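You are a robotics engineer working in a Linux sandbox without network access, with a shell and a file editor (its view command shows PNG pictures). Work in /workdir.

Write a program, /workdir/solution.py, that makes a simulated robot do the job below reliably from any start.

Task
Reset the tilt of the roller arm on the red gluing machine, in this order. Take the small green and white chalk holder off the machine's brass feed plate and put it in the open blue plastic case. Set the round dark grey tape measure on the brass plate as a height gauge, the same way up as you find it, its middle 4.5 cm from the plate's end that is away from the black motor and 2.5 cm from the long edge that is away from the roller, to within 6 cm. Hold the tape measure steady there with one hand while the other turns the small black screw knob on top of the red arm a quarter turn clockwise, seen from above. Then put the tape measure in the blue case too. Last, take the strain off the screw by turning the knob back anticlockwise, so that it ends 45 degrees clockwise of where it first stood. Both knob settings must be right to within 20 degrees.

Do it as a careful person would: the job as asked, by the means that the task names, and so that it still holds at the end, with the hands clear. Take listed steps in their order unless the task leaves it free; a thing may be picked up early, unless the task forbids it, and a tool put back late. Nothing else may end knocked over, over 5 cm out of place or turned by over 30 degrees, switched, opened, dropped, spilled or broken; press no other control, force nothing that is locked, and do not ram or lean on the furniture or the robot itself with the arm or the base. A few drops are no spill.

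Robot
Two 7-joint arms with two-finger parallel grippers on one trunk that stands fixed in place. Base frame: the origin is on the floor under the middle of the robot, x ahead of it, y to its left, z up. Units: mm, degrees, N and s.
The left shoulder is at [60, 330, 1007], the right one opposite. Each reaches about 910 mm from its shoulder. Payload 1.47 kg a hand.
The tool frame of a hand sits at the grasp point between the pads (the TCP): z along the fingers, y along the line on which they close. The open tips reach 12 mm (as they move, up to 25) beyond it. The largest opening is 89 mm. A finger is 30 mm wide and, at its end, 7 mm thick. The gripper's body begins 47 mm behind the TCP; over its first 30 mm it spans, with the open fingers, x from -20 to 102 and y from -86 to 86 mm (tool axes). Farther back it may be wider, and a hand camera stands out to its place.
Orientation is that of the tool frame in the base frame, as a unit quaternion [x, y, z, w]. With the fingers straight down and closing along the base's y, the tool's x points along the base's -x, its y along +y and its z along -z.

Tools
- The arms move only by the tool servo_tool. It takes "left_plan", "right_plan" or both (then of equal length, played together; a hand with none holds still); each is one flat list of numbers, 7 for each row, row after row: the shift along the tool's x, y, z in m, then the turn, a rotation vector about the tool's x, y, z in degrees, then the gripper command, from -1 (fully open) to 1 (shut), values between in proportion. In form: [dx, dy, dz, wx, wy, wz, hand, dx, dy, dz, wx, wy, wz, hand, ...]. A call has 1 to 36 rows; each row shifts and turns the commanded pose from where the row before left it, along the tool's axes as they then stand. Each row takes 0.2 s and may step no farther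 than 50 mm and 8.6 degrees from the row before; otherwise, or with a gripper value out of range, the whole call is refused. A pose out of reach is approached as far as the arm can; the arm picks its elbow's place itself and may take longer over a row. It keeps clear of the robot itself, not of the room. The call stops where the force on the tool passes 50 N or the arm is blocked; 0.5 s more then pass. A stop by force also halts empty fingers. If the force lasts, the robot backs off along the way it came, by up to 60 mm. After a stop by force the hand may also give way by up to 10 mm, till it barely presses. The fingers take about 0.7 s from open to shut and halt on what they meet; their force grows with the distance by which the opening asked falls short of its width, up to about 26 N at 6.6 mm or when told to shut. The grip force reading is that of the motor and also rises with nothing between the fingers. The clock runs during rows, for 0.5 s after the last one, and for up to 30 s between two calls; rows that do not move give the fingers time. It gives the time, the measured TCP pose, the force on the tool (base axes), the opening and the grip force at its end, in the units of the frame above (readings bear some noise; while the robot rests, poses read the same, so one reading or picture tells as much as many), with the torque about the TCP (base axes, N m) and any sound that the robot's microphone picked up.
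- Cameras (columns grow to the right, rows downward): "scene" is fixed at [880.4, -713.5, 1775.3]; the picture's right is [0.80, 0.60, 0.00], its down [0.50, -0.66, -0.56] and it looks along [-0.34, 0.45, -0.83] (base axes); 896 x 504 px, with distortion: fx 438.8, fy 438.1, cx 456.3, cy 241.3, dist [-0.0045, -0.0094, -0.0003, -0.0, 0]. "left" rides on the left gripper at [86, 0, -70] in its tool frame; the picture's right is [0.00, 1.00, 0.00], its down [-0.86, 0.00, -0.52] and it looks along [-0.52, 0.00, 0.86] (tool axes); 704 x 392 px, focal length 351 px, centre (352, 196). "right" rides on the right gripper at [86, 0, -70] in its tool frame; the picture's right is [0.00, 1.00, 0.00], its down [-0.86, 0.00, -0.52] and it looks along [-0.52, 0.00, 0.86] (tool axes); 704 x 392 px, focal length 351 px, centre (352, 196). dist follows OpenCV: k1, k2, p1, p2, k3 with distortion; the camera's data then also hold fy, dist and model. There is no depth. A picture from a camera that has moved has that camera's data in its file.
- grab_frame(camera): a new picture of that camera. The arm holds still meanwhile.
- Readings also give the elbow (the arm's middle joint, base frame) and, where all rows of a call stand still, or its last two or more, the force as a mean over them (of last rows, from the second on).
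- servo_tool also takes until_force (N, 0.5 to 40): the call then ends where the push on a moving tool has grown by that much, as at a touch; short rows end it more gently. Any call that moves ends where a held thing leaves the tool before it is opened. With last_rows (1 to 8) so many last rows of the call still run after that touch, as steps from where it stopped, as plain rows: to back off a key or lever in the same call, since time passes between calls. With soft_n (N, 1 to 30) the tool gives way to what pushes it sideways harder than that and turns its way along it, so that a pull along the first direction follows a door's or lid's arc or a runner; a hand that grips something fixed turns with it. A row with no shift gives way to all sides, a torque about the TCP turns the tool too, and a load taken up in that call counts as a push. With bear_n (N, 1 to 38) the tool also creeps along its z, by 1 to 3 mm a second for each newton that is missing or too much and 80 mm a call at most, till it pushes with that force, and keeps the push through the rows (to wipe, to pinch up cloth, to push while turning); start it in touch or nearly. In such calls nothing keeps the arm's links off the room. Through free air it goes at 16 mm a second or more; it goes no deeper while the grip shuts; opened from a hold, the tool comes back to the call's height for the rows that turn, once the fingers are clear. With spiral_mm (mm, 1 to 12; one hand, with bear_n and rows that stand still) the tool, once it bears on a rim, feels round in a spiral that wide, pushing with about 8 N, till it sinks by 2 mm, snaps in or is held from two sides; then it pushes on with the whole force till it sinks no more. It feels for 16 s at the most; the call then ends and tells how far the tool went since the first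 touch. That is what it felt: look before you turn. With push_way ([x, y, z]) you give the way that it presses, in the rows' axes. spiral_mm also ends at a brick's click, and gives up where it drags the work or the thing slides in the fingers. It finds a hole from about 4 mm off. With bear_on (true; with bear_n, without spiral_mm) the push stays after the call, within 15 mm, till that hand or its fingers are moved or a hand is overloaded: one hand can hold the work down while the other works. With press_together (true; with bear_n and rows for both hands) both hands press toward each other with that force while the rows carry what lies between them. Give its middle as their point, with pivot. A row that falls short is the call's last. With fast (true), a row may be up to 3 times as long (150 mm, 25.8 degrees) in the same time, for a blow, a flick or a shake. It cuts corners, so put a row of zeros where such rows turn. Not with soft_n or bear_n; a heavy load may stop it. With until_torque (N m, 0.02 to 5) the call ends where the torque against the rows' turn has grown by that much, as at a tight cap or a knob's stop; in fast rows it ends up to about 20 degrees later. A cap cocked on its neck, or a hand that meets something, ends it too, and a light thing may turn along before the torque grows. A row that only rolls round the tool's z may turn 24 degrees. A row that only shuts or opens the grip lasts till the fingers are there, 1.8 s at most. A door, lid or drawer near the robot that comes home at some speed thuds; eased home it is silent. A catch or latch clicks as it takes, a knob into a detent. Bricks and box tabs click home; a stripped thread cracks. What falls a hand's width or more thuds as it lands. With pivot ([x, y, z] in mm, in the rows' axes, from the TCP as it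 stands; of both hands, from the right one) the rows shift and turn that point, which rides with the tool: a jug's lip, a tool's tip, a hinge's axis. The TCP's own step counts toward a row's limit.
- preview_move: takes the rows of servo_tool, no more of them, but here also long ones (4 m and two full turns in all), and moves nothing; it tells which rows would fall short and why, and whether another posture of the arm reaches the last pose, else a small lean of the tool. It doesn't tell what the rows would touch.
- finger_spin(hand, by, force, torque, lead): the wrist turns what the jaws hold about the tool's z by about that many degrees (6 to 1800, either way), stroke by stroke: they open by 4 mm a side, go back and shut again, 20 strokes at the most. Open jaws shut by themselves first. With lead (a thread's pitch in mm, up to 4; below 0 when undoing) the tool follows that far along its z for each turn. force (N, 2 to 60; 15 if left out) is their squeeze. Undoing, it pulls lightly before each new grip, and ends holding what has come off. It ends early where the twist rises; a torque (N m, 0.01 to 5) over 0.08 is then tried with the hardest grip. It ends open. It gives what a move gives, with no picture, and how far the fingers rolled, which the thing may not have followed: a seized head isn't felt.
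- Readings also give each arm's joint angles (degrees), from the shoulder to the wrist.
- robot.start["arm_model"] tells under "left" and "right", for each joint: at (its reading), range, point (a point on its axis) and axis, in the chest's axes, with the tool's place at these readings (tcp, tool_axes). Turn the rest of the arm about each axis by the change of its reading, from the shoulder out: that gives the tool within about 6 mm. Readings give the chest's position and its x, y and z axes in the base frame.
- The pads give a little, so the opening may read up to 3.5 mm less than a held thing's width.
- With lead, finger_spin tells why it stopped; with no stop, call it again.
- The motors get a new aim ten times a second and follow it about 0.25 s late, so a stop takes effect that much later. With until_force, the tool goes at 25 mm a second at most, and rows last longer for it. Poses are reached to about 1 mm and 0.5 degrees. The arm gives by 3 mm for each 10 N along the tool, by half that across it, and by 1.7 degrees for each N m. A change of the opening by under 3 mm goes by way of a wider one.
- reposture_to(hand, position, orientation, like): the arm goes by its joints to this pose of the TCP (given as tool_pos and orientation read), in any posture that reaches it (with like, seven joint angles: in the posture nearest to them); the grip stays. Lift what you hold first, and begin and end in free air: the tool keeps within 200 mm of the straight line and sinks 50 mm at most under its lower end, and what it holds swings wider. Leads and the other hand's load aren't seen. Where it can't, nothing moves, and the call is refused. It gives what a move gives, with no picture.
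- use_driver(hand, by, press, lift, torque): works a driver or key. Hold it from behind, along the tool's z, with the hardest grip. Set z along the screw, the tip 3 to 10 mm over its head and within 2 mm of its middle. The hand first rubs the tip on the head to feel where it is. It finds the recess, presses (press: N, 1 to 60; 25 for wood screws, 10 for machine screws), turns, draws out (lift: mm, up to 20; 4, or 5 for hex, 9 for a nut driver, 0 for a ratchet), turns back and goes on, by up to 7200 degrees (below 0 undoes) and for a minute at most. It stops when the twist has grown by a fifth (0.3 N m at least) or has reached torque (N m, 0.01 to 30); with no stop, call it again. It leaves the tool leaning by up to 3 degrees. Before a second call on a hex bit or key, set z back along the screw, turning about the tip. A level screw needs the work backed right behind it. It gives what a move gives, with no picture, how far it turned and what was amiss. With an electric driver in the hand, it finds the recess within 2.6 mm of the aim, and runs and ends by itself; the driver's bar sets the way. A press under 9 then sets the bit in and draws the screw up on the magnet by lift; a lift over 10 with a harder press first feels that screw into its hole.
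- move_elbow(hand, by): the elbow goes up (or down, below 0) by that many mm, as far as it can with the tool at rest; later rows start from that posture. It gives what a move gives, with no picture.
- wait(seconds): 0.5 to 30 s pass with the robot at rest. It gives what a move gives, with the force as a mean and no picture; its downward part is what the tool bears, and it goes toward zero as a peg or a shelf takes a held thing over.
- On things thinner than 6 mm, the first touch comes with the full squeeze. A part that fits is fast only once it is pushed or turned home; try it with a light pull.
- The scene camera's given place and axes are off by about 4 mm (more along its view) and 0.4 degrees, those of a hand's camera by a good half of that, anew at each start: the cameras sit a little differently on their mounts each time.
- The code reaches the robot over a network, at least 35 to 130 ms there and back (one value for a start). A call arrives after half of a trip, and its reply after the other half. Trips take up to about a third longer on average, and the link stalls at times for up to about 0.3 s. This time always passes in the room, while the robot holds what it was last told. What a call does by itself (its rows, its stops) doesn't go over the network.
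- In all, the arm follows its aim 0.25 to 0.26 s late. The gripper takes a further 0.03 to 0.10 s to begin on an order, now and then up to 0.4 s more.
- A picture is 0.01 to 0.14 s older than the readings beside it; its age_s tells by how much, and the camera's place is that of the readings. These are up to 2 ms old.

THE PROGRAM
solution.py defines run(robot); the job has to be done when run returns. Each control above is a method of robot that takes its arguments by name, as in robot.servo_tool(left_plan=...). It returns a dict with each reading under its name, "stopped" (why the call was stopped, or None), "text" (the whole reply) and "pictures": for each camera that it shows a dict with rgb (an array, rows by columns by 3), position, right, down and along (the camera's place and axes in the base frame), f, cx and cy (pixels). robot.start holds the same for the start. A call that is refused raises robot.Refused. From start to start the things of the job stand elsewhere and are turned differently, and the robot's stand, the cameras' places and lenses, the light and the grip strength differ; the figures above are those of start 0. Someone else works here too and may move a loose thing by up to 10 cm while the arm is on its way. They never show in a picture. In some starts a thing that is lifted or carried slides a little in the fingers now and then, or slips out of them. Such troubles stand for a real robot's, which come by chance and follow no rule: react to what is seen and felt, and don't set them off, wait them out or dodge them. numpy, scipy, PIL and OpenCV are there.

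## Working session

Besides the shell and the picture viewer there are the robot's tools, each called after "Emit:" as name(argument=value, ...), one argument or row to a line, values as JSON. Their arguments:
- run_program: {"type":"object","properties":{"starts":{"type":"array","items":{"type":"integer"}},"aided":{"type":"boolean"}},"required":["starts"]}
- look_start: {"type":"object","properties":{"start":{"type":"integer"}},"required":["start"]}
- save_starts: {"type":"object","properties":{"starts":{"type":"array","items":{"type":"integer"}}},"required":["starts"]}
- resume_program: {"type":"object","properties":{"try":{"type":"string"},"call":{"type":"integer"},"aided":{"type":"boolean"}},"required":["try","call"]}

Start 0 reads:
time: 0.0
left_tool_pos: [320.4, 5.0, 1196.0]
left_orientation: [0.0, 1.0, 0.0, 0.0]
left_wrist_force: [0.0, 0.0, 0.0]
left_moment: [0.0, -0.01, -0.02]
left_opening: 88.5
left_grip_force: 0.0
left_joint angles: [45.7, -6.8, 5.0, 86.2, 0.6, 100.5, -129.2]
left_elbow: [70.1, 316.0, 1304.3]
right_tool_pos: [235.6, -217.1, 1316.4]
right_orientation: [0.0, 1.0, 0.0, 0.0]
right_wrist_force: [0.7, 0.1, 0.6]
right_moment: [0.0, 0.01, 0.03]
right_opening: 88.8
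right_grip_force: 0.2
right_joint angles: [50.8, -28.2, -7.9, 79.4, -4.8, 128.4, -139.1]
right_elbow: [5.2, -405.1, 1289.8]
chest position: [0.2, 0.0, 1007.1]
chest axes: [[1.0, 0.0002, 0.0], [-0.0002, 1.0, 0.0], [0.0, 0.0, 1.0]]
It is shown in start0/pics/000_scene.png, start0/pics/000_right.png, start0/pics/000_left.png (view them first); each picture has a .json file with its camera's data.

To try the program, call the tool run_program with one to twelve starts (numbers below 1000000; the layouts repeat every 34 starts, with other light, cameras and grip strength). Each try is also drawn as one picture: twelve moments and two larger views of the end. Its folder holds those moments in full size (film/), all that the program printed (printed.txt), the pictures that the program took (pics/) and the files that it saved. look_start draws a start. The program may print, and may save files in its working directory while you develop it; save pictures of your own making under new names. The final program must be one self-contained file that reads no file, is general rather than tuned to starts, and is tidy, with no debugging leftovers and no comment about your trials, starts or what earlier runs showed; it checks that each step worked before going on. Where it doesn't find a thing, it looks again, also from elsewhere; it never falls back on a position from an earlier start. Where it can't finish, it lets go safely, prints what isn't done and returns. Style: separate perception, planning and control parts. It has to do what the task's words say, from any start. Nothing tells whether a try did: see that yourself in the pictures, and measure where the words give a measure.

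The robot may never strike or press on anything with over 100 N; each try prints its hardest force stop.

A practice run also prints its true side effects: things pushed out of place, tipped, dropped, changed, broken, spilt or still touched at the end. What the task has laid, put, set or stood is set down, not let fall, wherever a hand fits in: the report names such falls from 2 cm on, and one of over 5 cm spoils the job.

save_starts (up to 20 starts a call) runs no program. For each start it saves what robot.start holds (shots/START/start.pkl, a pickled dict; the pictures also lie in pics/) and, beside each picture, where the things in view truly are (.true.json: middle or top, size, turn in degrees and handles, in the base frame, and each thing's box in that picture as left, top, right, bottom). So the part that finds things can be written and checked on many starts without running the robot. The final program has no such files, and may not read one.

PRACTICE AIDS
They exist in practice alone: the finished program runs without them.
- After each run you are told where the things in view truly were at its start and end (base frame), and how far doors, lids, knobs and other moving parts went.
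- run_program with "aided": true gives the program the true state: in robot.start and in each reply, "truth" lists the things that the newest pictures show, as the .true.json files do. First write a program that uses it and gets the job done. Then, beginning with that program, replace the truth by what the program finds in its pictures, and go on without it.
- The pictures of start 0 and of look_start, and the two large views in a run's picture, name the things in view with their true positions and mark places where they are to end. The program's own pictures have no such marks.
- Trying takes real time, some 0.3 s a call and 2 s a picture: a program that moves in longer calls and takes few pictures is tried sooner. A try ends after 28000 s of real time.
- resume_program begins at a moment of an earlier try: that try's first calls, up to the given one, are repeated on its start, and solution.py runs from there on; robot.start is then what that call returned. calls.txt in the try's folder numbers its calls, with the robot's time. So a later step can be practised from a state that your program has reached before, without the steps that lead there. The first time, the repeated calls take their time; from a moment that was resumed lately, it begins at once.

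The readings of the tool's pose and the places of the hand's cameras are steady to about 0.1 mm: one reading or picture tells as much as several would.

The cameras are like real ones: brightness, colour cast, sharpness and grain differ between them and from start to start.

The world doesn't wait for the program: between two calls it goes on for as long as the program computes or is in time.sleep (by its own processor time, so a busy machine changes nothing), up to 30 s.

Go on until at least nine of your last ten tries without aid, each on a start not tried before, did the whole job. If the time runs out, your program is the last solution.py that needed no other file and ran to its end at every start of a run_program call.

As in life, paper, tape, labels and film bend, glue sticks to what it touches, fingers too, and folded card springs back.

```bash
cd /workdir; ls -laR . | head -50; cat start0/pics/*.json; nproc; free -g; python3 --version; pip list 2>/dev/null
```

```text
.:
total 16
drwxr-xr-x  4 agent agent 4096 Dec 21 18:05 .
drwxr-xr-x 22 root  root  4096 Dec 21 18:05 ..
drwxr-xr-x  2 agent agent 4096 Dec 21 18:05 pics
drwxr-xr-x  3 agent agent 4096 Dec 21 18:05 start0

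./pics:
total 8
drwxr-xr-x 2 agent agent 4096 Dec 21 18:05 .
drwxr-xr-x 4 agent agent 4096 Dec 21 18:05 ..

./start0:
total 12
drwxr-xr-x 3 agent agent 4096 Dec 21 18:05 .
drwxr-xr-x 4 agent agent 4096 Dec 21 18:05 ..
drwxr-xr-x 2 agent agent 4096 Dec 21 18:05 pics

./start0/pics:
total 1476
drwxr-xr-x 2 agent agent   4096 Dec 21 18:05 .
drwxr-xr-x 3 agent agent   4096 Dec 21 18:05 ..
-rw-r--r-- 1 agent agent    188 Jan  1  1970 000_left.json
-rw-r--r-- 1 agent agent 410649 Jan  1  1970 000_left.png
-rw-r--r-- 1 agent agent    192 Jan  1  1970 000_right.json
-rw-r--r-- 1 agent agent 417927 Jan  1  1970 000_right.png
-rw-r--r-- 1 agent agent    273 Jan  1  1970 000_scene.json
-rw-r--r-- 1 agent agent 655358 Jan  1  1970 000_scene.png
{"position": [234.2, 5.2, 1267.2], "right": [0.0005, 1.0, 0.0004], "down": [0.8553, -0.0007, 0.5181], "along": [0.5181, 0.0, -0.8553], "f": 350.8, "cx": 352.0, "cy": 196.0, "age_s": 0.044}{"position": [149.3, -217.1, 1386.6], "right": [0.0003, 1.0, 0.0], "down": [0.8552, -0.0003, 0.5183], "along": [0.5183, -0.0001, -0.8552], "f": 350.8, "cx": 352.0, "cy": 196.0, "age_s": 0.031}{"position": [880.4, -713.5, 1775.3], "right": [0.7967, 0.6043, 0.0], "down": [0.4998, -0.6589, -0.5621], "along": [-0.3397, 0.4479, -0.827], "f": 438.8, "cx": 456.3, "cy": 241.3, "fy": 438.1, "dist": [-0.0045, -0.0094, -0.0003, -0.0, 0], "model": "radial", "age_s": 0.046}2
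               total        used        free      shared  buff/cache   available
Mem:               3           0           3           0           0           3
Swap:              0           0           0
Python 3.13.15
```

View /workdir/start0/pics/000_scene.png

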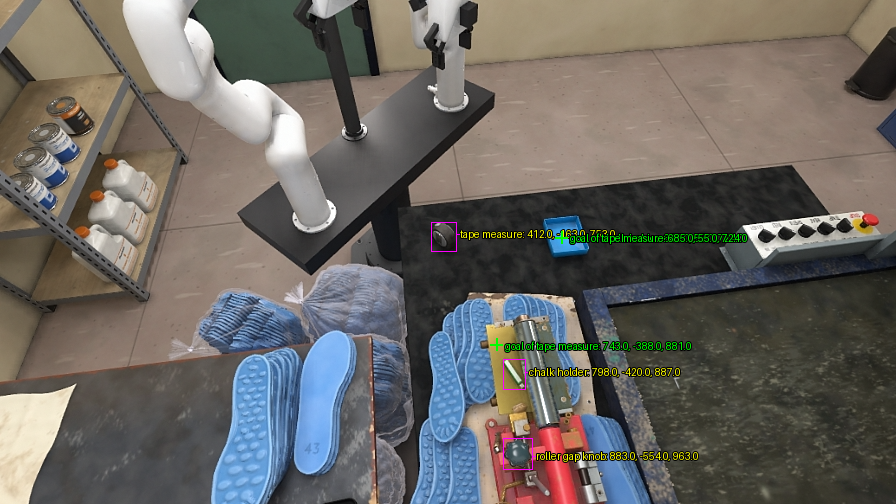

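View /workdir/start0/pics/000_right.png

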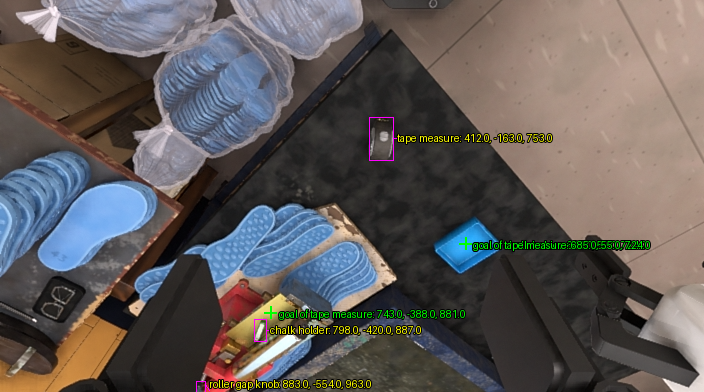

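View /workdir/start0/pics/000_left.png

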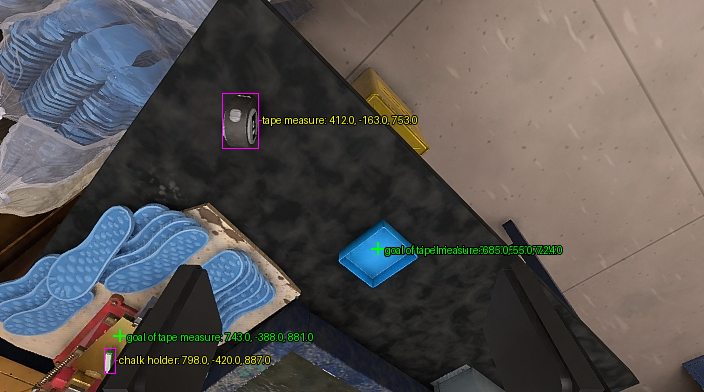

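Emit:
save_starts(
  starts=[0,1,2,3,4,5,6,7,8,9,10,11,12,13,14,15,16,17,18,19],
)

```text
shots/0: start.pkl, pics/000_scene.true.json, pics/000_right.true.json, pics/000_left.true.json
shots/1: start.pkl, pics/000_scene.true.json, pics/000_right.true.json, pics/000_left.true.json
shots/2: start.pkl, pics/000_scene.true.json, pics/000_right.true.json, pics/000_left.true.json
shots/3: start.pkl, pics/000_scene.true.json, pics/000_right.true.json, pics/000_left.true.json
shots/4: start.pkl, pics/000_scene.true.json, pics/000_right.true.json, pics/000_left.true.json
shots/5: start.pkl, pics/000_scene.true.json, pics/000_right.true.json, pics/000_left.true.json
shots/6: start.pkl, pics/000_scene.true.json, pics/000_right.true.json, pics/000_left.true.json
shots/7: start.pkl, pics/000_scene.true.json, pics/000_right.true.json, pics/000_left.true.json
shots/8: start.pkl, pics/000_scene.true.json, pics/000_right.true.json, pics/000_left.true.json
shots/9: start.pkl, pics/000_scene.true.json, pics/000_right.true.json, pics/000_left.true.json
shots/10: start.pkl, pics/000_scene.true.json, pics/000_right.true.json, pics/000_left.true.json
shots/11: start.pkl, pics/000_scene.true.json, pics/000_right.true.json, pics/000_left.true.json
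shots/12: start.pkl, pics/000_scene.true.json, pics/000_right.true.json, pics/000_left.true.json
shots/13: start.pkl, pics/000_scene.true.json, pics/000_right.true.json, pics/000_left.true.json
shots/14: start.pkl, pics/000_scene.true.json, pics/000_right.true.json, pics/000_left.true.json
shots/15: start.pkl, pics/000_scene.true.json, pics/000_right.true.json, pics/000_left.true.json
shots/16: start.pkl, pics/000_scene.true.json, pics/000_right.true.json, pics/000_left.true.json
shots/17: start.pkl, pics/000_scene.true.json, pics/000_right.true.json, pics/000_left.true.json
shots/18: start.pkl, pics/000_scene.true.json, pics/000_right.true.json, pics/000_left.true.json
shots/19: start.pkl, pics/000_scene.true.json, pics/000_right.true.json, pics/000_left.true.json
```

```bash
cd /workdir; ls -R shots | head -40; ls pics | head; python3 -c "
import numpy, scipy, cv2, PIL
print(numpy.__version__, scipy.__version__, cv2.__version__, PIL.__version__)
"; python3 -c "import matplotlib"; python3 -c "import torch"; which gcc g++ cc
```

```text
shots:
0
1
10
11
12
13
14
15
16
17
18
19
2
3
4
5
6
7
8
9

shots/0:
pics
start.pkl

shots/0/pics:
000_left.json
000_left.png
000_left.true.json
000_right.json
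000_right.png
000_right.true.json
000_scene.json
000_scene.png
000_scene.true.json

shots/1:
pics
start.pkl
2.3.5 1.16.1 4.12.0 12.3.0Traceback (most recent call last):
  File "<string>", line 1, in <module>
    import matplotlib
ModuleNotFoundError: No module named 'matplotlib'
Traceback (most recent call last):
  File "<string>", line 1, in <module>
    import torch
ModuleNotFoundError: No module named 'torch'
which: no gcc in (/usr/local/sbin:/usr/local/bin:/usr/sbin:/usr/bin:/sbin:/bin)
which: no g++ in (/usr/local/sbin:/usr/local/bin:/usr/sbin:/usr/bin:/sbin:/bin)
which: no cc in (/usr/local/sbin:/usr/local/bin:/usr/sbin:/usr/bin:/sbin:/bin)
```

Emit:
save_starts(
  starts=[20,21,22,23,24,25,26,27,28,29,30,31,32,33],
)

```text
shots/20: start.pkl, pics/000_scene.true.json, pics/000_right.true.json, pics/000_left.true.json
shots/21: start.pkl, pics/000_scene.true.json, pics/000_right.true.json, pics/000_left.true.json
shots/22: start.pkl, pics/000_scene.true.json, pics/000_right.true.json, pics/000_left.true.json
shots/23: start.pkl, pics/000_scene.true.json, pics/000_right.true.json, pics/000_left.true.json
shots/24: start.pkl, pics/000_scene.true.json, pics/000_right.true.json, pics/000_left.true.json
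shots/25: start.pkl, pics/000_scene.true.json, pics/000_right.true.json, pics/000_left.true.json
shots/26: start.pkl, pics/000_scene.true.json, pics/000_right.true.json, pics/000_left.true.json
shots/27: start.pkl, pics/000_scene.true.json, pics/000_right.true.json, pics/000_left.true.json
shots/28: start.pkl, pics/000_scene.true.json, pics/000_right.true.json, pics/000_left.true.json
shots/29: start.pkl, pics/000_scene.true.json, pics/000_right.true.json, pics/000_left.true.json
shots/30: start.pkl, pics/000_scene.true.json, pics/000_right.true.json, pics/000_left.true.json
shots/31: start.pkl, pics/000_scene.true.json, pics/000_right.true.json, pics/000_left.true.json
shots/32: start.pkl, pics/000_scene.true.json, pics/000_right.true.json, pics/000_left.true.json
shots/33: start.pkl, pics/000_scene.true.json, pics/000_right.true.json, pics/000_left.true.json
```

```bash
cd /workdir; cat shots/0/pics/*.true.json; echo; python3 -c "
import pickle
d=pickle.load(open('shots/0/start.pkl','rb'))
for k,v in d.items():
    if k!='pictures': print(k,':',v)
for k,v in d['pictures'].items():
    print(k,{a:(b if a!='rgb' else b.shape) for a,b in v.items()})
"
```

```text
{"time_s": 0.0, "things": [{"name": "chalk holder", "centre": [798.0, -420.0, 887.0], "size": [65.0, 12.0, 11.0], "yaw": -22.0, "tilt": 0, "foot_top_z": [881.0, 892.0], "box": [104, 348, 115, 373]}, {"name": "blue case", "top": [685.0, 55.0, 724.0], "size": [96.0, 113.0], "yaw": 44.0}, {"name": "tape measure", "centre": [412.0, -163.0, 753.0], "size": [72.0, 32.0, 67.0], "yaw": 173.0, "tilt": 1, "foot_top_z": [720.0, 787.0], "box": [222, 93, 258, 148]}, {"name": "brass feed plate", "top": [779.0, -416.0, 881.0], "size": [60.0, 170.0], "yaw": -135.0}, {"name": "roller gap knob", "centre": [883.0, -554.0, 963.0],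 "handles": [[883.0, -554.0, 966.0]], "moves": "turns", "axis": [0.0, 0.0, -1.0], "pivot": [883.0, -554.0, 960.0], "now": -0.0, "shut_open": [-180.0, 540.0]}]}{"time_s": 0.0, "things": [{"name": "chalk holder", "centre": [798.0, -420.0, 887.0], "size": [65.0, 12.0, 11.0], "yaw": -22.0, "tilt": 0, "foot_top_z": [881.0, 892.0], "box": [254, 319, 266, 341]}, {"name": "blue case", "top": [685.0, 55.0, 724.0], "size": [96.0, 113.0], "yaw": 44.0}, {"name": "tape measure", "centre": [412.0, -163.0, 753.0], "size": [72.0, 32.0, 67.0], "yaw": 173.0, "tilt": 1, "foot_top_z": [720.0, 787.0], "box": [369, 117, 393, 160]}, {"name": "brass feed plate", "top": [779.0, -416.0, 881.0], "size": [60.0, 170.0], "yaw": -135.0}, {"name": "roller gap knob", "centre": [883.0, -554.0, 963.0], "handles": [[883.0, -554.0, 966.0]], "moves": "turns", "axis": [0.0, 0.0, -1.0], "pivot": [883.0, -554.0, 960.0], "now": -0.0, "shut_open": [-180.0, 540.0], "box": [196, 381, 205, 392]}]}{"time_s": 0.0, "things": [{"name": "chalk holder", "centre": [798.0, -420.0, 887.0], "size": [65.0, 12.0, 11.0], "yaw": -22.0, "tilt": 0, "foot_top_z": [881.0, 892.0], "box": [503, 359, 525, 389]}, {"name": "blue case", "top": [685.0, 55.0, 724.0], "size": [96.0, 113.0], "yaw": 44.0}, {"name": "tape measure", "centre": [412.0, -163.0, 753.0], "size": [72.0, 32.0, 67.0], "yaw": 173.0, "tilt": 1, "foot_top_z": [720.0, 787.0], "box": [431, 222, 456, 251]}, {"name": "brass feed plate", "top": [779.0, -416.0, 881.0], "size": [60.0, 170.0], "yaw": -135.0}, {"name": "roller gap knob", "centre": [883.0, -554.0, 963.0], "handles": [[883.0, -554.0, 966.0]], "moves": "turns", "axis": [0.0, 0.0, -1.0], "pivot": [883.0, -554.0, 960.0], "now": -0.0, "shut_open": [-180.0, 540.0], "box": [503, 438, 532, 469]}]}
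stopped : None
text : time: 0.0
left_tool_pos: [320.4, 5.0, 1196.0]
left_orientation: [0.0, 1.0, 0.0, 0.0]
left_wrist_force: [0.0, 0.0, 0.0]
left_moment: [0.0, -0.01, -0.02]
left_opening: 88.5
left_grip_force: 0.0
left_joint angles: [45.7, -6.8, 5.0, 86.2, 0.6, 100.5, -129.2]
left_elbow: [70.1, 316.0, 1304.3]
right_tool_pos: [235.6, -217.1, 1316.4]
right_orientation: [0.0, 1.0, 0.0, 0.0]
right_wrist_force: [0.7, 0.1, 0.6]
right_moment: [0.0, 0.01, 0.03]
right_opening: 88.8
right_grip_force: 0.2
right_joint angles: [50.8, -28.2, -7.9, 79.4, -4.8, 128.4, -139.1]
right_elbow: [5.2, -405.1, 1289.8]
chest position: [0.2, 0.0, 1007.1]
chest axes: [[1.0, 0.0002, 0.0], [-0.0002, 1.0, 0.0], [0.0, 0.0, 1.0]]
time : 0.0
left_tool_pos : [320.4, 5.0, 1196.0]
left_orientation : [0.0, 1.0, 0.0, 0.0]
left_wrist_force : [0.0, 0.0, 0.0]
left_moment : [0.0, -0.01, -0.02]
left_opening : 88.5
left_grip_force : 0.0
left_joint angles : [45.7, -6.8, 5.0, 86.2, 0.6, 100.5, -129.2]
left_elbow : [70.1, 316.0, 1304.3]
right_tool_pos : [235.6, -217.1, 1316.4]
right_orientation : [0.0, 1.0, 0.0, 0.0]
right_wrist_force : [0.7, 0.1, 0.6]
right_moment : [0.0, 0.01, 0.03]
right_opening : 88.8
right_grip_force : 0.2
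right_joint angles : [50.8, -28.2, -7.9, 79.4, -4.8, 128.4, -139.1]
right_elbow : [5.2, -405.1, 1289.8]
chest position : [0.2, 0.0, 1007.1]
chest axes : [[1.0, 0.0002, 0.0], [-0.0002, 1.0, 0.0], [0.0, 0.0, 1.0]]
arm_model : {'left': {'at': [45.7, -6.76, 5.0, 86.23, 0.6, 100.51, -129.22], 'range': [[-175.0, 175.0], [-116.0, 118.0], [-175.0, 175.0], [-3.0, 181.0], [-175.0, 175.0], [-95.0, 178.0], [-175.0, 175.0]], 'point': [[60.0, 330.0, 0.0], [60.0, 330.0, 0.0], [35.9, 354.7, 291.0], [68.9, 314.3, 297.1], [272.3, 63.9, 435.8], [272.3, 63.9, 435.8], [320.4, 5.0, 338.8]], 'axis': [[0.0, 0.0, -1.0], [0.7157, 0.6984, 0.0], [0.0823, -0.0843, -0.993], [0.7734, 0.6338, 0.0103], [-0.6218, 0.7617, -0.1824], [0.7747, 0.6324, 0.0], [0.0, 0.0, 1.0]], 'slides': [False, False, False, False, False, False, False], 'tcp': [320.4, 5.0, 189.0], 'tool_axes': [[-1.0, -0.0002, 0.0], [-0.0002, 1.0, 0.0], [0.0, 0.0, -1.0]]}, 'right': {'at': [50.85, -28.17, -7.9, 79.43, -4.77, 128.42, -139.12], 'range': [[-175.0, 175.0], [-116.0, 118.0], [-175.0, 175.0], [-3.0, 181.0], [-175.0, 175.0], [-95.0, 178.0], [-175.0, 175.0]], 'point': [[60.0, -330.0, 0.0], [60.0, -330.0, 0.0], [-27.3, -437.3, 258.3], [7.2, -406.3, 282.8], [177.9, -266.8, 556.2], [177.9, -266.8, 556.2], [235.4, -217.1, 459.2]], 'axis': [[0.0, 0.0, 1.0], [-0.7755, 0.6314, 0.0], [-0.2981, -0.3661, 0.8815], [-0.6916, 0.7194, 0.0649], [0.5921, 0.5131, 0.6214], [-0.6547, 0.7559, -0.0003], [0.0002, -0.0002, -1.0]], 'slides': [False, False, False, False, False, False, False], 'tcp': [235.4, -217.1, 309.4], 'tool_axes': [[-1.0, -0.0003, -0.0002], [-0.0003, 1.0, -0.0002], [0.0002, -0.0002, -1.0]]}}
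scene {'position': array([ 880.4, -713.5, 1775.3]), 'right': array([0.7967, 0.6043, 0.    ]), 'down': array([ 0.4998, -0.6589, -0.5621]), 'along': array([-0.3397,  0.4479, -0.827 ]), 'f': 438.8, 'cx': 456.3, 'cy': 241.3, 'fy': 438.1, 'dist': array([-0.0045, -0.0094, -0.0003, -0.    ,  0.    ]), 'model': 'radial', 'age_s': 0.046, 'rgb': (504, 896, 3)}
right {'position': array([ 149.3, -217.1, 1386.6]), 'right': array([3.e-04, 1.e+00, 0.e+00]), 'down': array([ 8.552e-01, -3.000e-04,  5.183e-01]), 'along': array([ 5.183e-01, -1.000e-04, -8.552e-01]), 'f': 350.8, 'cx': 352.0, 'cy': 196.0, 'age_s': 0.031, 'rgb': (392, 704, 3)}
left {'position': array([ 234.2,    5.2, 1267.2]), 'right': array([5.e-04, 1.e+00, 4.e-04]), 'down': array([ 8.553e-01, -7.000e-04,  5.181e-01]), 'along': array([ 0.5181,  0.    , -0.8553]), 'f': 350.8, 'cx': 352.0, 'cy': 196.0, 'age_s': 0.044, 'rgb': (392, 704, 3)}
```

```bash
cd /workdir; mkdir -p dev; cat > dev/tab.py <<'E'
import json,pickle,numpy as np
for s in range(34):
    th={}
    for c in ['left','right','scene']:
        for t in json.load(open(f'shots/{s}/pics/000_{c}.true.json'))['things']:
            th[t['name']]=t
    d=pickle.load(open(f'shots/{s}/start.pkl','rb'))
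    o=f'{s:2d} '
    for n in ['chalk holder','tape measure','blue case','brass feed plate','roller gap knob']:
        t=th.get(n)
        if t is None: o+=' none |';continue
        p=t.get('centre',t.get('top'))
        o+=f"{n[:3]} {p[0]:.0f},{p[1]:.0f},{p[2]:.0f} y{t.get('yaw',t.get('now')):.0f} {[int(x) for x in t.get('size',[])]} t{t.get('tilt','')}| "
    print(o, set(th)-{'chalk holder','tape measure','blue case','brass feed plate','roller gap knob'})
for s in range(34):
    d=pickle.load(open(f'shots/{s}/start.pkl','rb'))
    print(s,d['left_tool_pos'],d['right_tool_pos'],d['chest position'],d['pictures']['scene']['position'],d['pictures']['scene']['along'],d['pictures']['scene']['f'],d['pictures']['left']['f'],d['pictures']['right']['f'], list(d['pictures']['left'].keys())[7:])
E
python3 dev/tab.py
python3 - <<'E'
from PIL import Image
for k in range(3):
    W=Image.new('RGB',(3*640,4*360))
    for i in range(12):
        s=k*12+i
        if s>=34: break
        W.paste(Image.open(f'/workdir/shots/{s}/pics/000_scene.png').resize((640,360)),((i%3)*640,(i//3)*360))
    W.save(f'/workdir/dev/m{k}.png')
E
```

```text
 0 cha 798,-420,887 y-22 [65, 12, 11] t0| tap 412,-163,753 y173 [72, 32, 67] t1| blu 685,55,724 y44 [96, 113] t| bra 779,-416,881 y-135 [60, 170] t| rol 883,-554,963 y-0 [] t|  set()
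 1 cha 811,-449,887 y25 [65, 12, 11] t0| tap 406,-123,753 y-150 [72, 32, 67] t1| blu 672,125,724 y-46 [96, 113] t| bra 779,-416,881 y-135 [60, 170] t| rol 883,-554,963 y-0 [] t|  set()
 2 cha 795,-464,887 y-54 [65, 12, 11] t0| tap 429,-231,753 y48 [72, 32, 67] t1| blu 509,21,724 y-179 [96, 113] t| bra 779,-416,881 y-135 [60, 170] t| rol 883,-554,963 y-0 [] t|  set()
 3 cha 793,-432,887 y-45 [65, 12, 11] t0| tap 367,-30,753 y-152 [72, 32, 67] t1| blu 470,-87,724 y45 [96, 113] t| bra 779,-416,881 y-135 [60, 170] t| rol 883,-554,963 y-0 [] t|  set()
 4 cha 803,-434,887 y-102 [65, 12, 11] t0| tap 506,-118,753 y-25 [72, 32, 67] t1| blu 551,35,724 y-86 [96, 113] t| bra 779,-416,881 y-135 [60, 170] t| rol 882,-554,963 y-0 [] t|  set()
 5 cha 697,-406,887 y161 [65, 12, 11] t0| tap 390,-245,753 y-162 [72, 32, 67] t1| blu 465,-49,724 y103 [96, 113] t| bra 743,-452,881 y-135 [60, 170] t| rol 847,-590,963 y-0 [] t|  set()
 6 cha 790,-373,884 y-45 [65, 12, 11] t0| tap 420,-214,753 y74 [72, 32, 67] t1| blu 449,-32,724 y-174 [96, 113] t| bra 743,-452,881 y-135 [60, 170] t| rol 847,-590,963 y-0 [] t|  set()
 7 cha 784,-411,887 y-56 [65, 12, 11] t0| tap 568,-121,753 y-57 [72, 32, 67] t1| blu 483,-27,724 y29 [96, 113] t| bra 779,-416,881 y-135 [60, 170] t| rol 883,-554,963 y-0 [] t|  set()
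 8 cha 746,-391,887 y46 [65, 12, 11] t0| tap 513,-38,753 y-145 [72, 32, 67] t1| blu 754,95,724 y35 [96, 113] t| bra 779,-416,881 y-135 [60, 170] t| rol 883,-554,963 y-0 [] t|  {'size 43 right insole', 'size 43 left insole'}
 9 cha 762,-479,887 y34 [65, 12, 11] t0| tap 411,-112,753 y-122 [72, 32, 67] t1| blu 646,79,724 y178 [96, 113] t| bra 743,-452,881 y-135 [60, 170] t| rol 847,-590,963 y-0 [] t|  set()
10 cha 816,-455,887 y-45 [65, 12, 11] t0| tap 407,-131,753 y-169 [72, 32, 67] t1| blu 535,-15,724 y-48 [96, 113] t| bra 779,-416,881 y-135 [60, 170] t| rol 883,-554,963 y-0 [] t|  set()
11 cha 756,-410,887 y-11 [65, 12, 11] t0| tap 564,-137,753 y-112 [72, 32, 67] t1| blu 439,-16,724 y-4 [96, 113] t| bra 779,-416,881 y-135 [60, 170] t| rol 883,-554,963 y-0 [] t|  set()
12 cha 838,-325,884 y-45 [65, 12, 11] t0| tap 392,-83,753 y-138 [72, 32, 67] t1| blu 659,79,724 y6 [96, 113] t| bra 779,-416,881 y-135 [60, 170] t| rol 883,-554,963 y-0 [] t|  {'size 43 right insole', 'size 43 left insole'}
13 cha 764,-375,887 y126 [65, 12, 11] t0| tap 449,-198,753 y48 [72, 32, 67] t1| blu 573,111,724 y22 [96, 113] t| bra 779,-416,881 y-135 [60, 170] t| rol 883,-554,963 y-0 [] t|  set()
14 cha 775,-401,887 y105 [65, 12, 11] t0| tap 419,-34,753 y170 [72, 32, 67] t1| blu 699,70,724 y-162 [96, 113] t| bra 779,-416,881 y-135 [60, 170] t| rol 883,-554,963 y-0 [] t|  set()
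15 cha 750,-394,887 y-142 [65, 12, 11] t0| tap 325,-126,753 y-55 [72, 32, 67] t1| blu 506,-35,724 y-128 [96, 113] t| bra 779,-416,881 y-135 [60, 170] t| rol 883,-554,963 y-0 [] t|  set()
16 cha 837,-326,884 y-45 [65, 12, 11] t0| tap 338,-151,753 y-6 [72, 32, 67] t1| blu 548,-40,724 y-112 [96, 113] t| bra 779,-416,881 y-135 [60, 170] t| rol 883,-554,963 y-0 [] t|  set()
17 cha 819,-459,887 y112 [65, 12, 11] t0| tap 371,-124,753 y136 [72, 32, 67] t1| blu 516,-65,724 y-113 [96, 113] t| bra 779,-416,881 y-135 [60, 170] t| rol 883,-554,963 y-0 [] t|  set()
18 cha 728,-440,887 y-56 [65, 12, 11] t0| tap 420,-103,753 y77 [72, 32, 67] t1| blu 651,88,724 y-100 [96, 113] t| bra 743,-452,881 y-135 [60, 170] t| rol 847,-590,963 y-0 [] t|  set()
19 cha 785,-493,887 y-54 [65, 12, 11] t0| tap 632,-85,753 y-11 [72, 32, 67] t1| blu 626,127,724 y63 [96, 113] t| bra 743,-452,881 y-135 [60, 170] t| rol 847,-590,963 y-0 [] t|  set()
20 cha 857,-507,887 y-123 [65, 12, 11] t0| tap 357,-147,753 y9 [72, 32, 67] t1| blu 689,102,724 y138 [96, 113] t| bra 814,-452,881 y-135 [60, 170] t| rol 918,-590,963 y-0 [] t|  set()
21 cha 814,-438,887 y160 [65, 12, 11] t0| tap 501,12,753 y-138 [72, 32, 67] t1| blu 586,-85,724 y11 [96, 113] t| bra 779,-416,881 y-135 [60, 170] t| rol 883,-554,963 y-0 [] t|  set()
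22 cha 823,-432,887 y-51 [65, 12, 11] t0| tap 435,-107,753 y-50 [72, 32, 67] t1| blu 663,141,724 y-105 [96, 113] t| bra 779,-416,881 y-135 [60, 170] t| rol 883,-554,963 y-0 [] t|  set()
23 cha 783,-380,884 y-45 [65, 12, 11] t0| tap 320,-179,753 y-146 [72, 32, 67] t1| blu 554,-10,724 y-76 [96, 113] t| bra 743,-452,881 y-135 [60, 170] t| rol 847,-590,963 y-0 [] t|  set()
24 cha 746,-379,887 y-116 [65, 12, 11] t0| tap 451,-41,753 y-39 [72, 32, 67] t1| blu 683,57,724 y66 [96, 113] t| bra 779,-416,881 y-135 [60, 170] t| rol 883,-554,963 y-0 [] t|  set()
25 cha 781,-399,887 y131 [65, 12, 11] t0| tap 391,-95,753 y84 [72, 32, 67] t1| blu 513,-168,724 y-173 [96, 113] t| bra 779,-416,881 y-135 [60, 170] t| rol 882,-554,963 y-0 [] t|  set()
26 cha 778,-432,887 y107 [65, 12, 11] t0| tap 442,-63,753 y-148 [72, 32, 67] t1| blu 738,101,724 y104 [96, 113] t| bra 779,-416,881 y-135 [60, 170] t| rol 883,-554,963 y-0 [] t|  set()
27 cha 741,-380,887 y-45 [65, 12, 11] t0| tap 408,-156,753 y151 [72, 32, 67] t1| blu 608,16,724 y117 [96, 113] t| bra 779,-416,881 y-135 [60, 170] t| rol 883,-554,963 y-0 [] t|  set()
28 cha 749,-470,887 y-5 [65, 12, 11] t0| tap 396,-73,753 y-94 [72, 32, 67] t1| blu 527,15,724 y172 [96, 113] t| bra 743,-452,881 y-135 [60, 170] t| rol 847,-590,963 y-0 [] t|  set()
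29 cha 710,-424,887 y68 [65, 12, 11] t0| tap 329,-214,753 y-148 [72, 32, 67] t1| blu 639,0,724 y-69 [96, 113] t| bra 743,-452,881 y-135 [60, 170] t| rol 847,-590,963 y-0 [] t|  set()
30 cha 799,-466,887 y-53 [65, 12, 11] t0| tap 571,-55,753 y17 [72, 32, 67] t1| blu 629,77,724 y8 [96, 113] t| bra 779,-416,881 y-135 [60, 170] t| rol 883,-554,963 y-0 [] t|  set()
31 cha 756,-446,887 y-43 [65, 12, 11] t0| tap 330,-196,753 y175 [72, 32, 67] t1| blu 484,5,724 y-138 [96, 113] t| bra 743,-452,881 y-135 [60, 170] t| rol 847,-590,963 y-0 [] t|  set()
32 cha 717,-429,887 y-134 [65, 12, 11] t0| tap 386,-25,753 y-118 [72, 32, 67] t1| blu 442,-165,724 y-39 [96, 113] t| bra 743,-452,881 y-135 [60, 170] t| rol 847,-590,963 y-0 [] t|  set()
33 cha 827,-459,887 y-148 [65, 12, 11] t0| tap 330,-80,753 y5 [72, 32, 67] t1| blu 521,59,724 y-102 [96, 113] t| bra 779,-416,881 y-135 [60, 170] t| rol 883,-554,963 y-0 [] t|  set()
0 [320.4, 5.0, 1196.0] [235.6, -217.1, 1316.4] [0.2, 0.0, 1007.1] [ 880.4 -713.5 1775.3] [-0.3397  0.4479 -0.827 ] 438.8 350.8 350.8 ['age_s', 'rgb']
1 [320.2, 10.5, 1195.9] [272.4, -281.5, 1216.2] [-0.2, 0.0, 1006.9] [1191.5 -124.6 1778. ] [-0.6285 -0.1583 -0.7615] 605.0 350.8 350.8 ['age_s', 'rgb']
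2 [316.9, -46.5, 1271.0] [272.4, -281.6, 1228.7] [0.1, -0.1, 1007.0] [ 534.4 -886.6 1729.9] [ 0.1071  0.6374 -0.7631] 696.3 350.8 350.8 ['age_s', 'rgb']
3 [319.4, -22.9, 1233.5] [336.9, -447.7, 1284.3] [-0.0, 0.1, 1007.0] [1280.6 -252.2 1594.4] [-0.7923 -0.1316 -0.5957] 605.1 350.8 350.8 ['age_s', 'rgb']
4 [319.9, -17.2, 1196.2] [308.7, -398.3, 1249.2] [0.0, -0.1, 1006.9] [1177.    10.  1687.5] [-0.6373 -0.3435 -0.6899] 581.0 350.8 350.8 ['age_s', 'rgb']
5 [317.6, -42.2, 1216.6] [215.2, -327.2, 1295.2] [-0.1, -0.1, 1006.9] [-167.8 -660.7 1602.2] [ 0.7029  0.401  -0.5875] 696.3 350.8 350.8 ['age_s', 'rgb']
6 [319.7, -20.8, 1196.1] [390.7, -405.5, 1216.5] [-0.1, -0.0, 1006.9] [1032.3   65.4 1762. ] [-0.4974 -0.4018 -0.7689] 660.5 350.8 350.8 ['age_s', 'rgb']
7 [319.0, -30.7, 1196.0] [381.9, -450.6, 1253.9] [0.0, -0.0, 1007.0] [ 975.9 -760.8 1713.2] [-0.468   0.4171 -0.7791] 479.1 350.8 350.8 ['age_s', 'rgb']
8 [319.9, 13.7, 1216.9] [421.6, -478.5, 1217.2] [0.0, -0.0, 1007.0] [1201.   662.2 1803.2] [-0.4214 -0.6271 -0.6551] 626.9 350.8 350.8 ['age_s', 'rgb']
9 [318.0, -38.2, 1195.9] [272.3, -281.4, 1216.6] [0.1, 0.2, 1006.8] [ 746.6  489.9 1672.2] [-0.2128 -0.6548 -0.7252] 449.7 350.8 350.8 ['age_s', 'rgb']
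10 [318.0, -39.2, 1226.1] [261.8, -291.2, 1300.3] [-0.2, -0.0, 1007.0] [1007.1 -621.6 1772.5] [-0.4567  0.3356 -0.8239] 448.2 350.8 350.8 ['age_s', 'rgb']
11 [508.3, 30.0, 1196.1] [281.0, -272.8, 1265.5] [-0.0, 0.0, 1006.8] [ 720.8 -788.5 1802.2] [-0.1284  0.5142 -0.848 ] 579.5 350.8 350.8 ['age_s', 'rgb']
12 [390.6, 17.2, 1286.6] [395.3, -459.0, 1220.5] [-0.2, -0.1, 1007.0] [ 827.7  499.  1638.2] [-0.2698 -0.6551 -0.7057] 469.9 350.8 350.8 ['age_s', 'rgb']
13 [319.9, 18.8, 1263.2] [257.9, -294.8, 1229.7] [0.1, 0.0, 1006.9] [ 388.8 -931.3 1634.3] [ 0.2805  0.7031 -0.6534] 696.3 350.8 350.8 ['age_s', 'rgb']
14 [390.2, 35.2, 1284.9] [345.9, -385.8, 1249.3] [0.1, -0.0, 1007.1] [ 565.3 -949.8 1621.4] [ 0.1047  0.7306 -0.6747] 696.3 350.8 350.8 ['age_s', 'rgb']
15 [316.7, -48.3, 1195.9] [278.9, -275.0, 1215.9] [-0.1, 0.1, 1007.0] [1194.  -212.9 1724.5] [-0.6712 -0.152  -0.7256] 655.1 350.8 350.8 ['age_s', 'rgb']
16 [318.0, -36.5, 1196.0] [264.3, -288.7, 1298.6] [-0.1, -0.1, 1006.8] [ 696.7  442.4 1665.9] [-0.1946 -0.6804 -0.7065] 524.6 350.8 350.8 ['age_s', 'rgb']
17 [319.8, -15.0, 1227.4] [261.7, -291.1, 1294.0] [-0.0, -0.1, 1007.0] [1090.  -127.  1787.2] [-0.6012 -0.2681 -0.7528] 628.4 350.8 350.8 ['age_s', 'rgb']
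18 [461.8, 28.5, 1246.7] [332.6, -438.1, 1265.5] [0.0, 0.2, 1007.0] [ 635.5 -875.3 1714. ] [-0.0356  0.6246 -0.7801] 602.7 350.8 350.8 ['age_s', 'rgb']
19 [461.6, 33.7, 1234.6] [255.7, -296.7, 1271.3] [-0.1, -0.1, 1007.1] [1124.1 -417.4 1798.6] [-0.5803  0.1516 -0.8002] 508.7 350.8 350.8 ['age_s', 'rgb']
20 [320.3, -4.1, 1195.9] [372.7, -424.5, 1218.2] [-0.2, -0.1, 1007.1] [ 944.8  309.6 1777.7] [-0.2856 -0.51   -0.8114] 485.4 350.8 350.8 ['age_s', 'rgb']
21 [319.4, -24.3, 1196.1] [272.0, -281.6, 1271.3] [0.2, -0.1, 1007.0] [ 655.7 -996.8 1615.1] [-0.0338  0.7673 -0.6404] 672.2 350.8 350.8 ['age_s', 'rgb']
22 [462.5, 20.3, 1236.7] [301.5, -249.9, 1269.0] [-0.1, -0.0, 1007.0] [ 602.4 -945.1 1584. ] [ 0.0536  0.7544 -0.6542] 696.3 350.8 350.8 ['age_s', 'rgb']
23 [318.5, -33.5, 1195.9] [215.3, -327.4, 1301.5] [-0.2, 0.0, 1007.1] [1057.6  -34.  1789.8] [-0.5512 -0.3327 -0.7652] 529.8 350.8 350.8 ['age_s', 'rgb']
24 [320.4, -1.7, 1247.5] [250.0, -200.3, 1322.8] [0.0, 0.1, 1007.1] [ 966.7  310.9 1778. ] [-0.35   -0.5129 -0.7838] 491.4 350.8 350.8 ['age_s', 'rgb']
25 [320.3, 7.6, 1195.8] [309.1, -403.4, 1225.2] [-0.1, 0.1, 1007.0] [  98.1 -906.3 1680.7] [ 0.4599  0.6083 -0.6469] 696.3 350.8 350.8 ['age_s', 'rgb']
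26 [320.5, -0.7, 1195.9] [250.9, -300.8, 1285.8] [-0.1, -0.1, 1007.0] [1243.   147.7 1679.1] [-0.6039 -0.3984 -0.6904] 462.4 350.8 350.8 ['age_s', 'rgb']
27 [319.1, -28.3, 1196.0] [194.6, -254.8, 1323.8] [-0.1, 0.0, 1006.9] [  499.5 -1026.   1550.4] [ 0.1053  0.8261 -0.5535] 656.7 350.8 350.8 ['age_s', 'rgb']
28 [320.2, -10.5, 1196.1] [402.0, -425.3, 1232.5] [-0.1, 0.1, 1006.9] [1224.3  -71.9 1691.2] [-0.6808 -0.2689 -0.6813] 696.3 350.8 350.8 ['age_s', 'rgb']
29 [318.7, -33.2, 1195.9] [242.7, -307.1, 1285.8] [0.1, 0.1, 1007.1] [  669.  -1037.4  1533.8] [-0.0866  0.809  -0.5814] 635.3 350.8 350.8 ['age_s', 'rgb']
30 [390.8, 24.9, 1284.8] [299.8, -252.1, 1253.7] [-0.1, -0.2, 1007.4] [ 338.6 -984.5 1468.1] [ 0.3896  0.773  -0.5007] 696.3 350.8 350.8 ['age_s', 'rgb']
31 [315.7, -55.1, 1196.2] [189.4, -258.4, 1325.9] [0.0, 0.1, 1006.9] [  -9.  -764.2 1666.3] [ 0.5698  0.4777 -0.6687] 696.3 350.8 350.8 ['age_s', 'rgb']
32 [318.1, -39.1, 1196.1] [352.8, -383.2, 1238.8] [-0.2, -0.1, 1007.1] [ 534.   443.5 1686.3] [-0.0903 -0.7187 -0.6894] 547.7 350.8 350.8 ['age_s', 'rgb']
33 [320.2, 9.6, 1196.1] [282.3, -271.3, 1293.6] [0.1, 0.1, 1007.2] [ 660.1 -937.6 1672.5] [-0.0396  0.7128 -0.7003] 618.9 350.8 350.8 ['age_s', 'rgb']
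```

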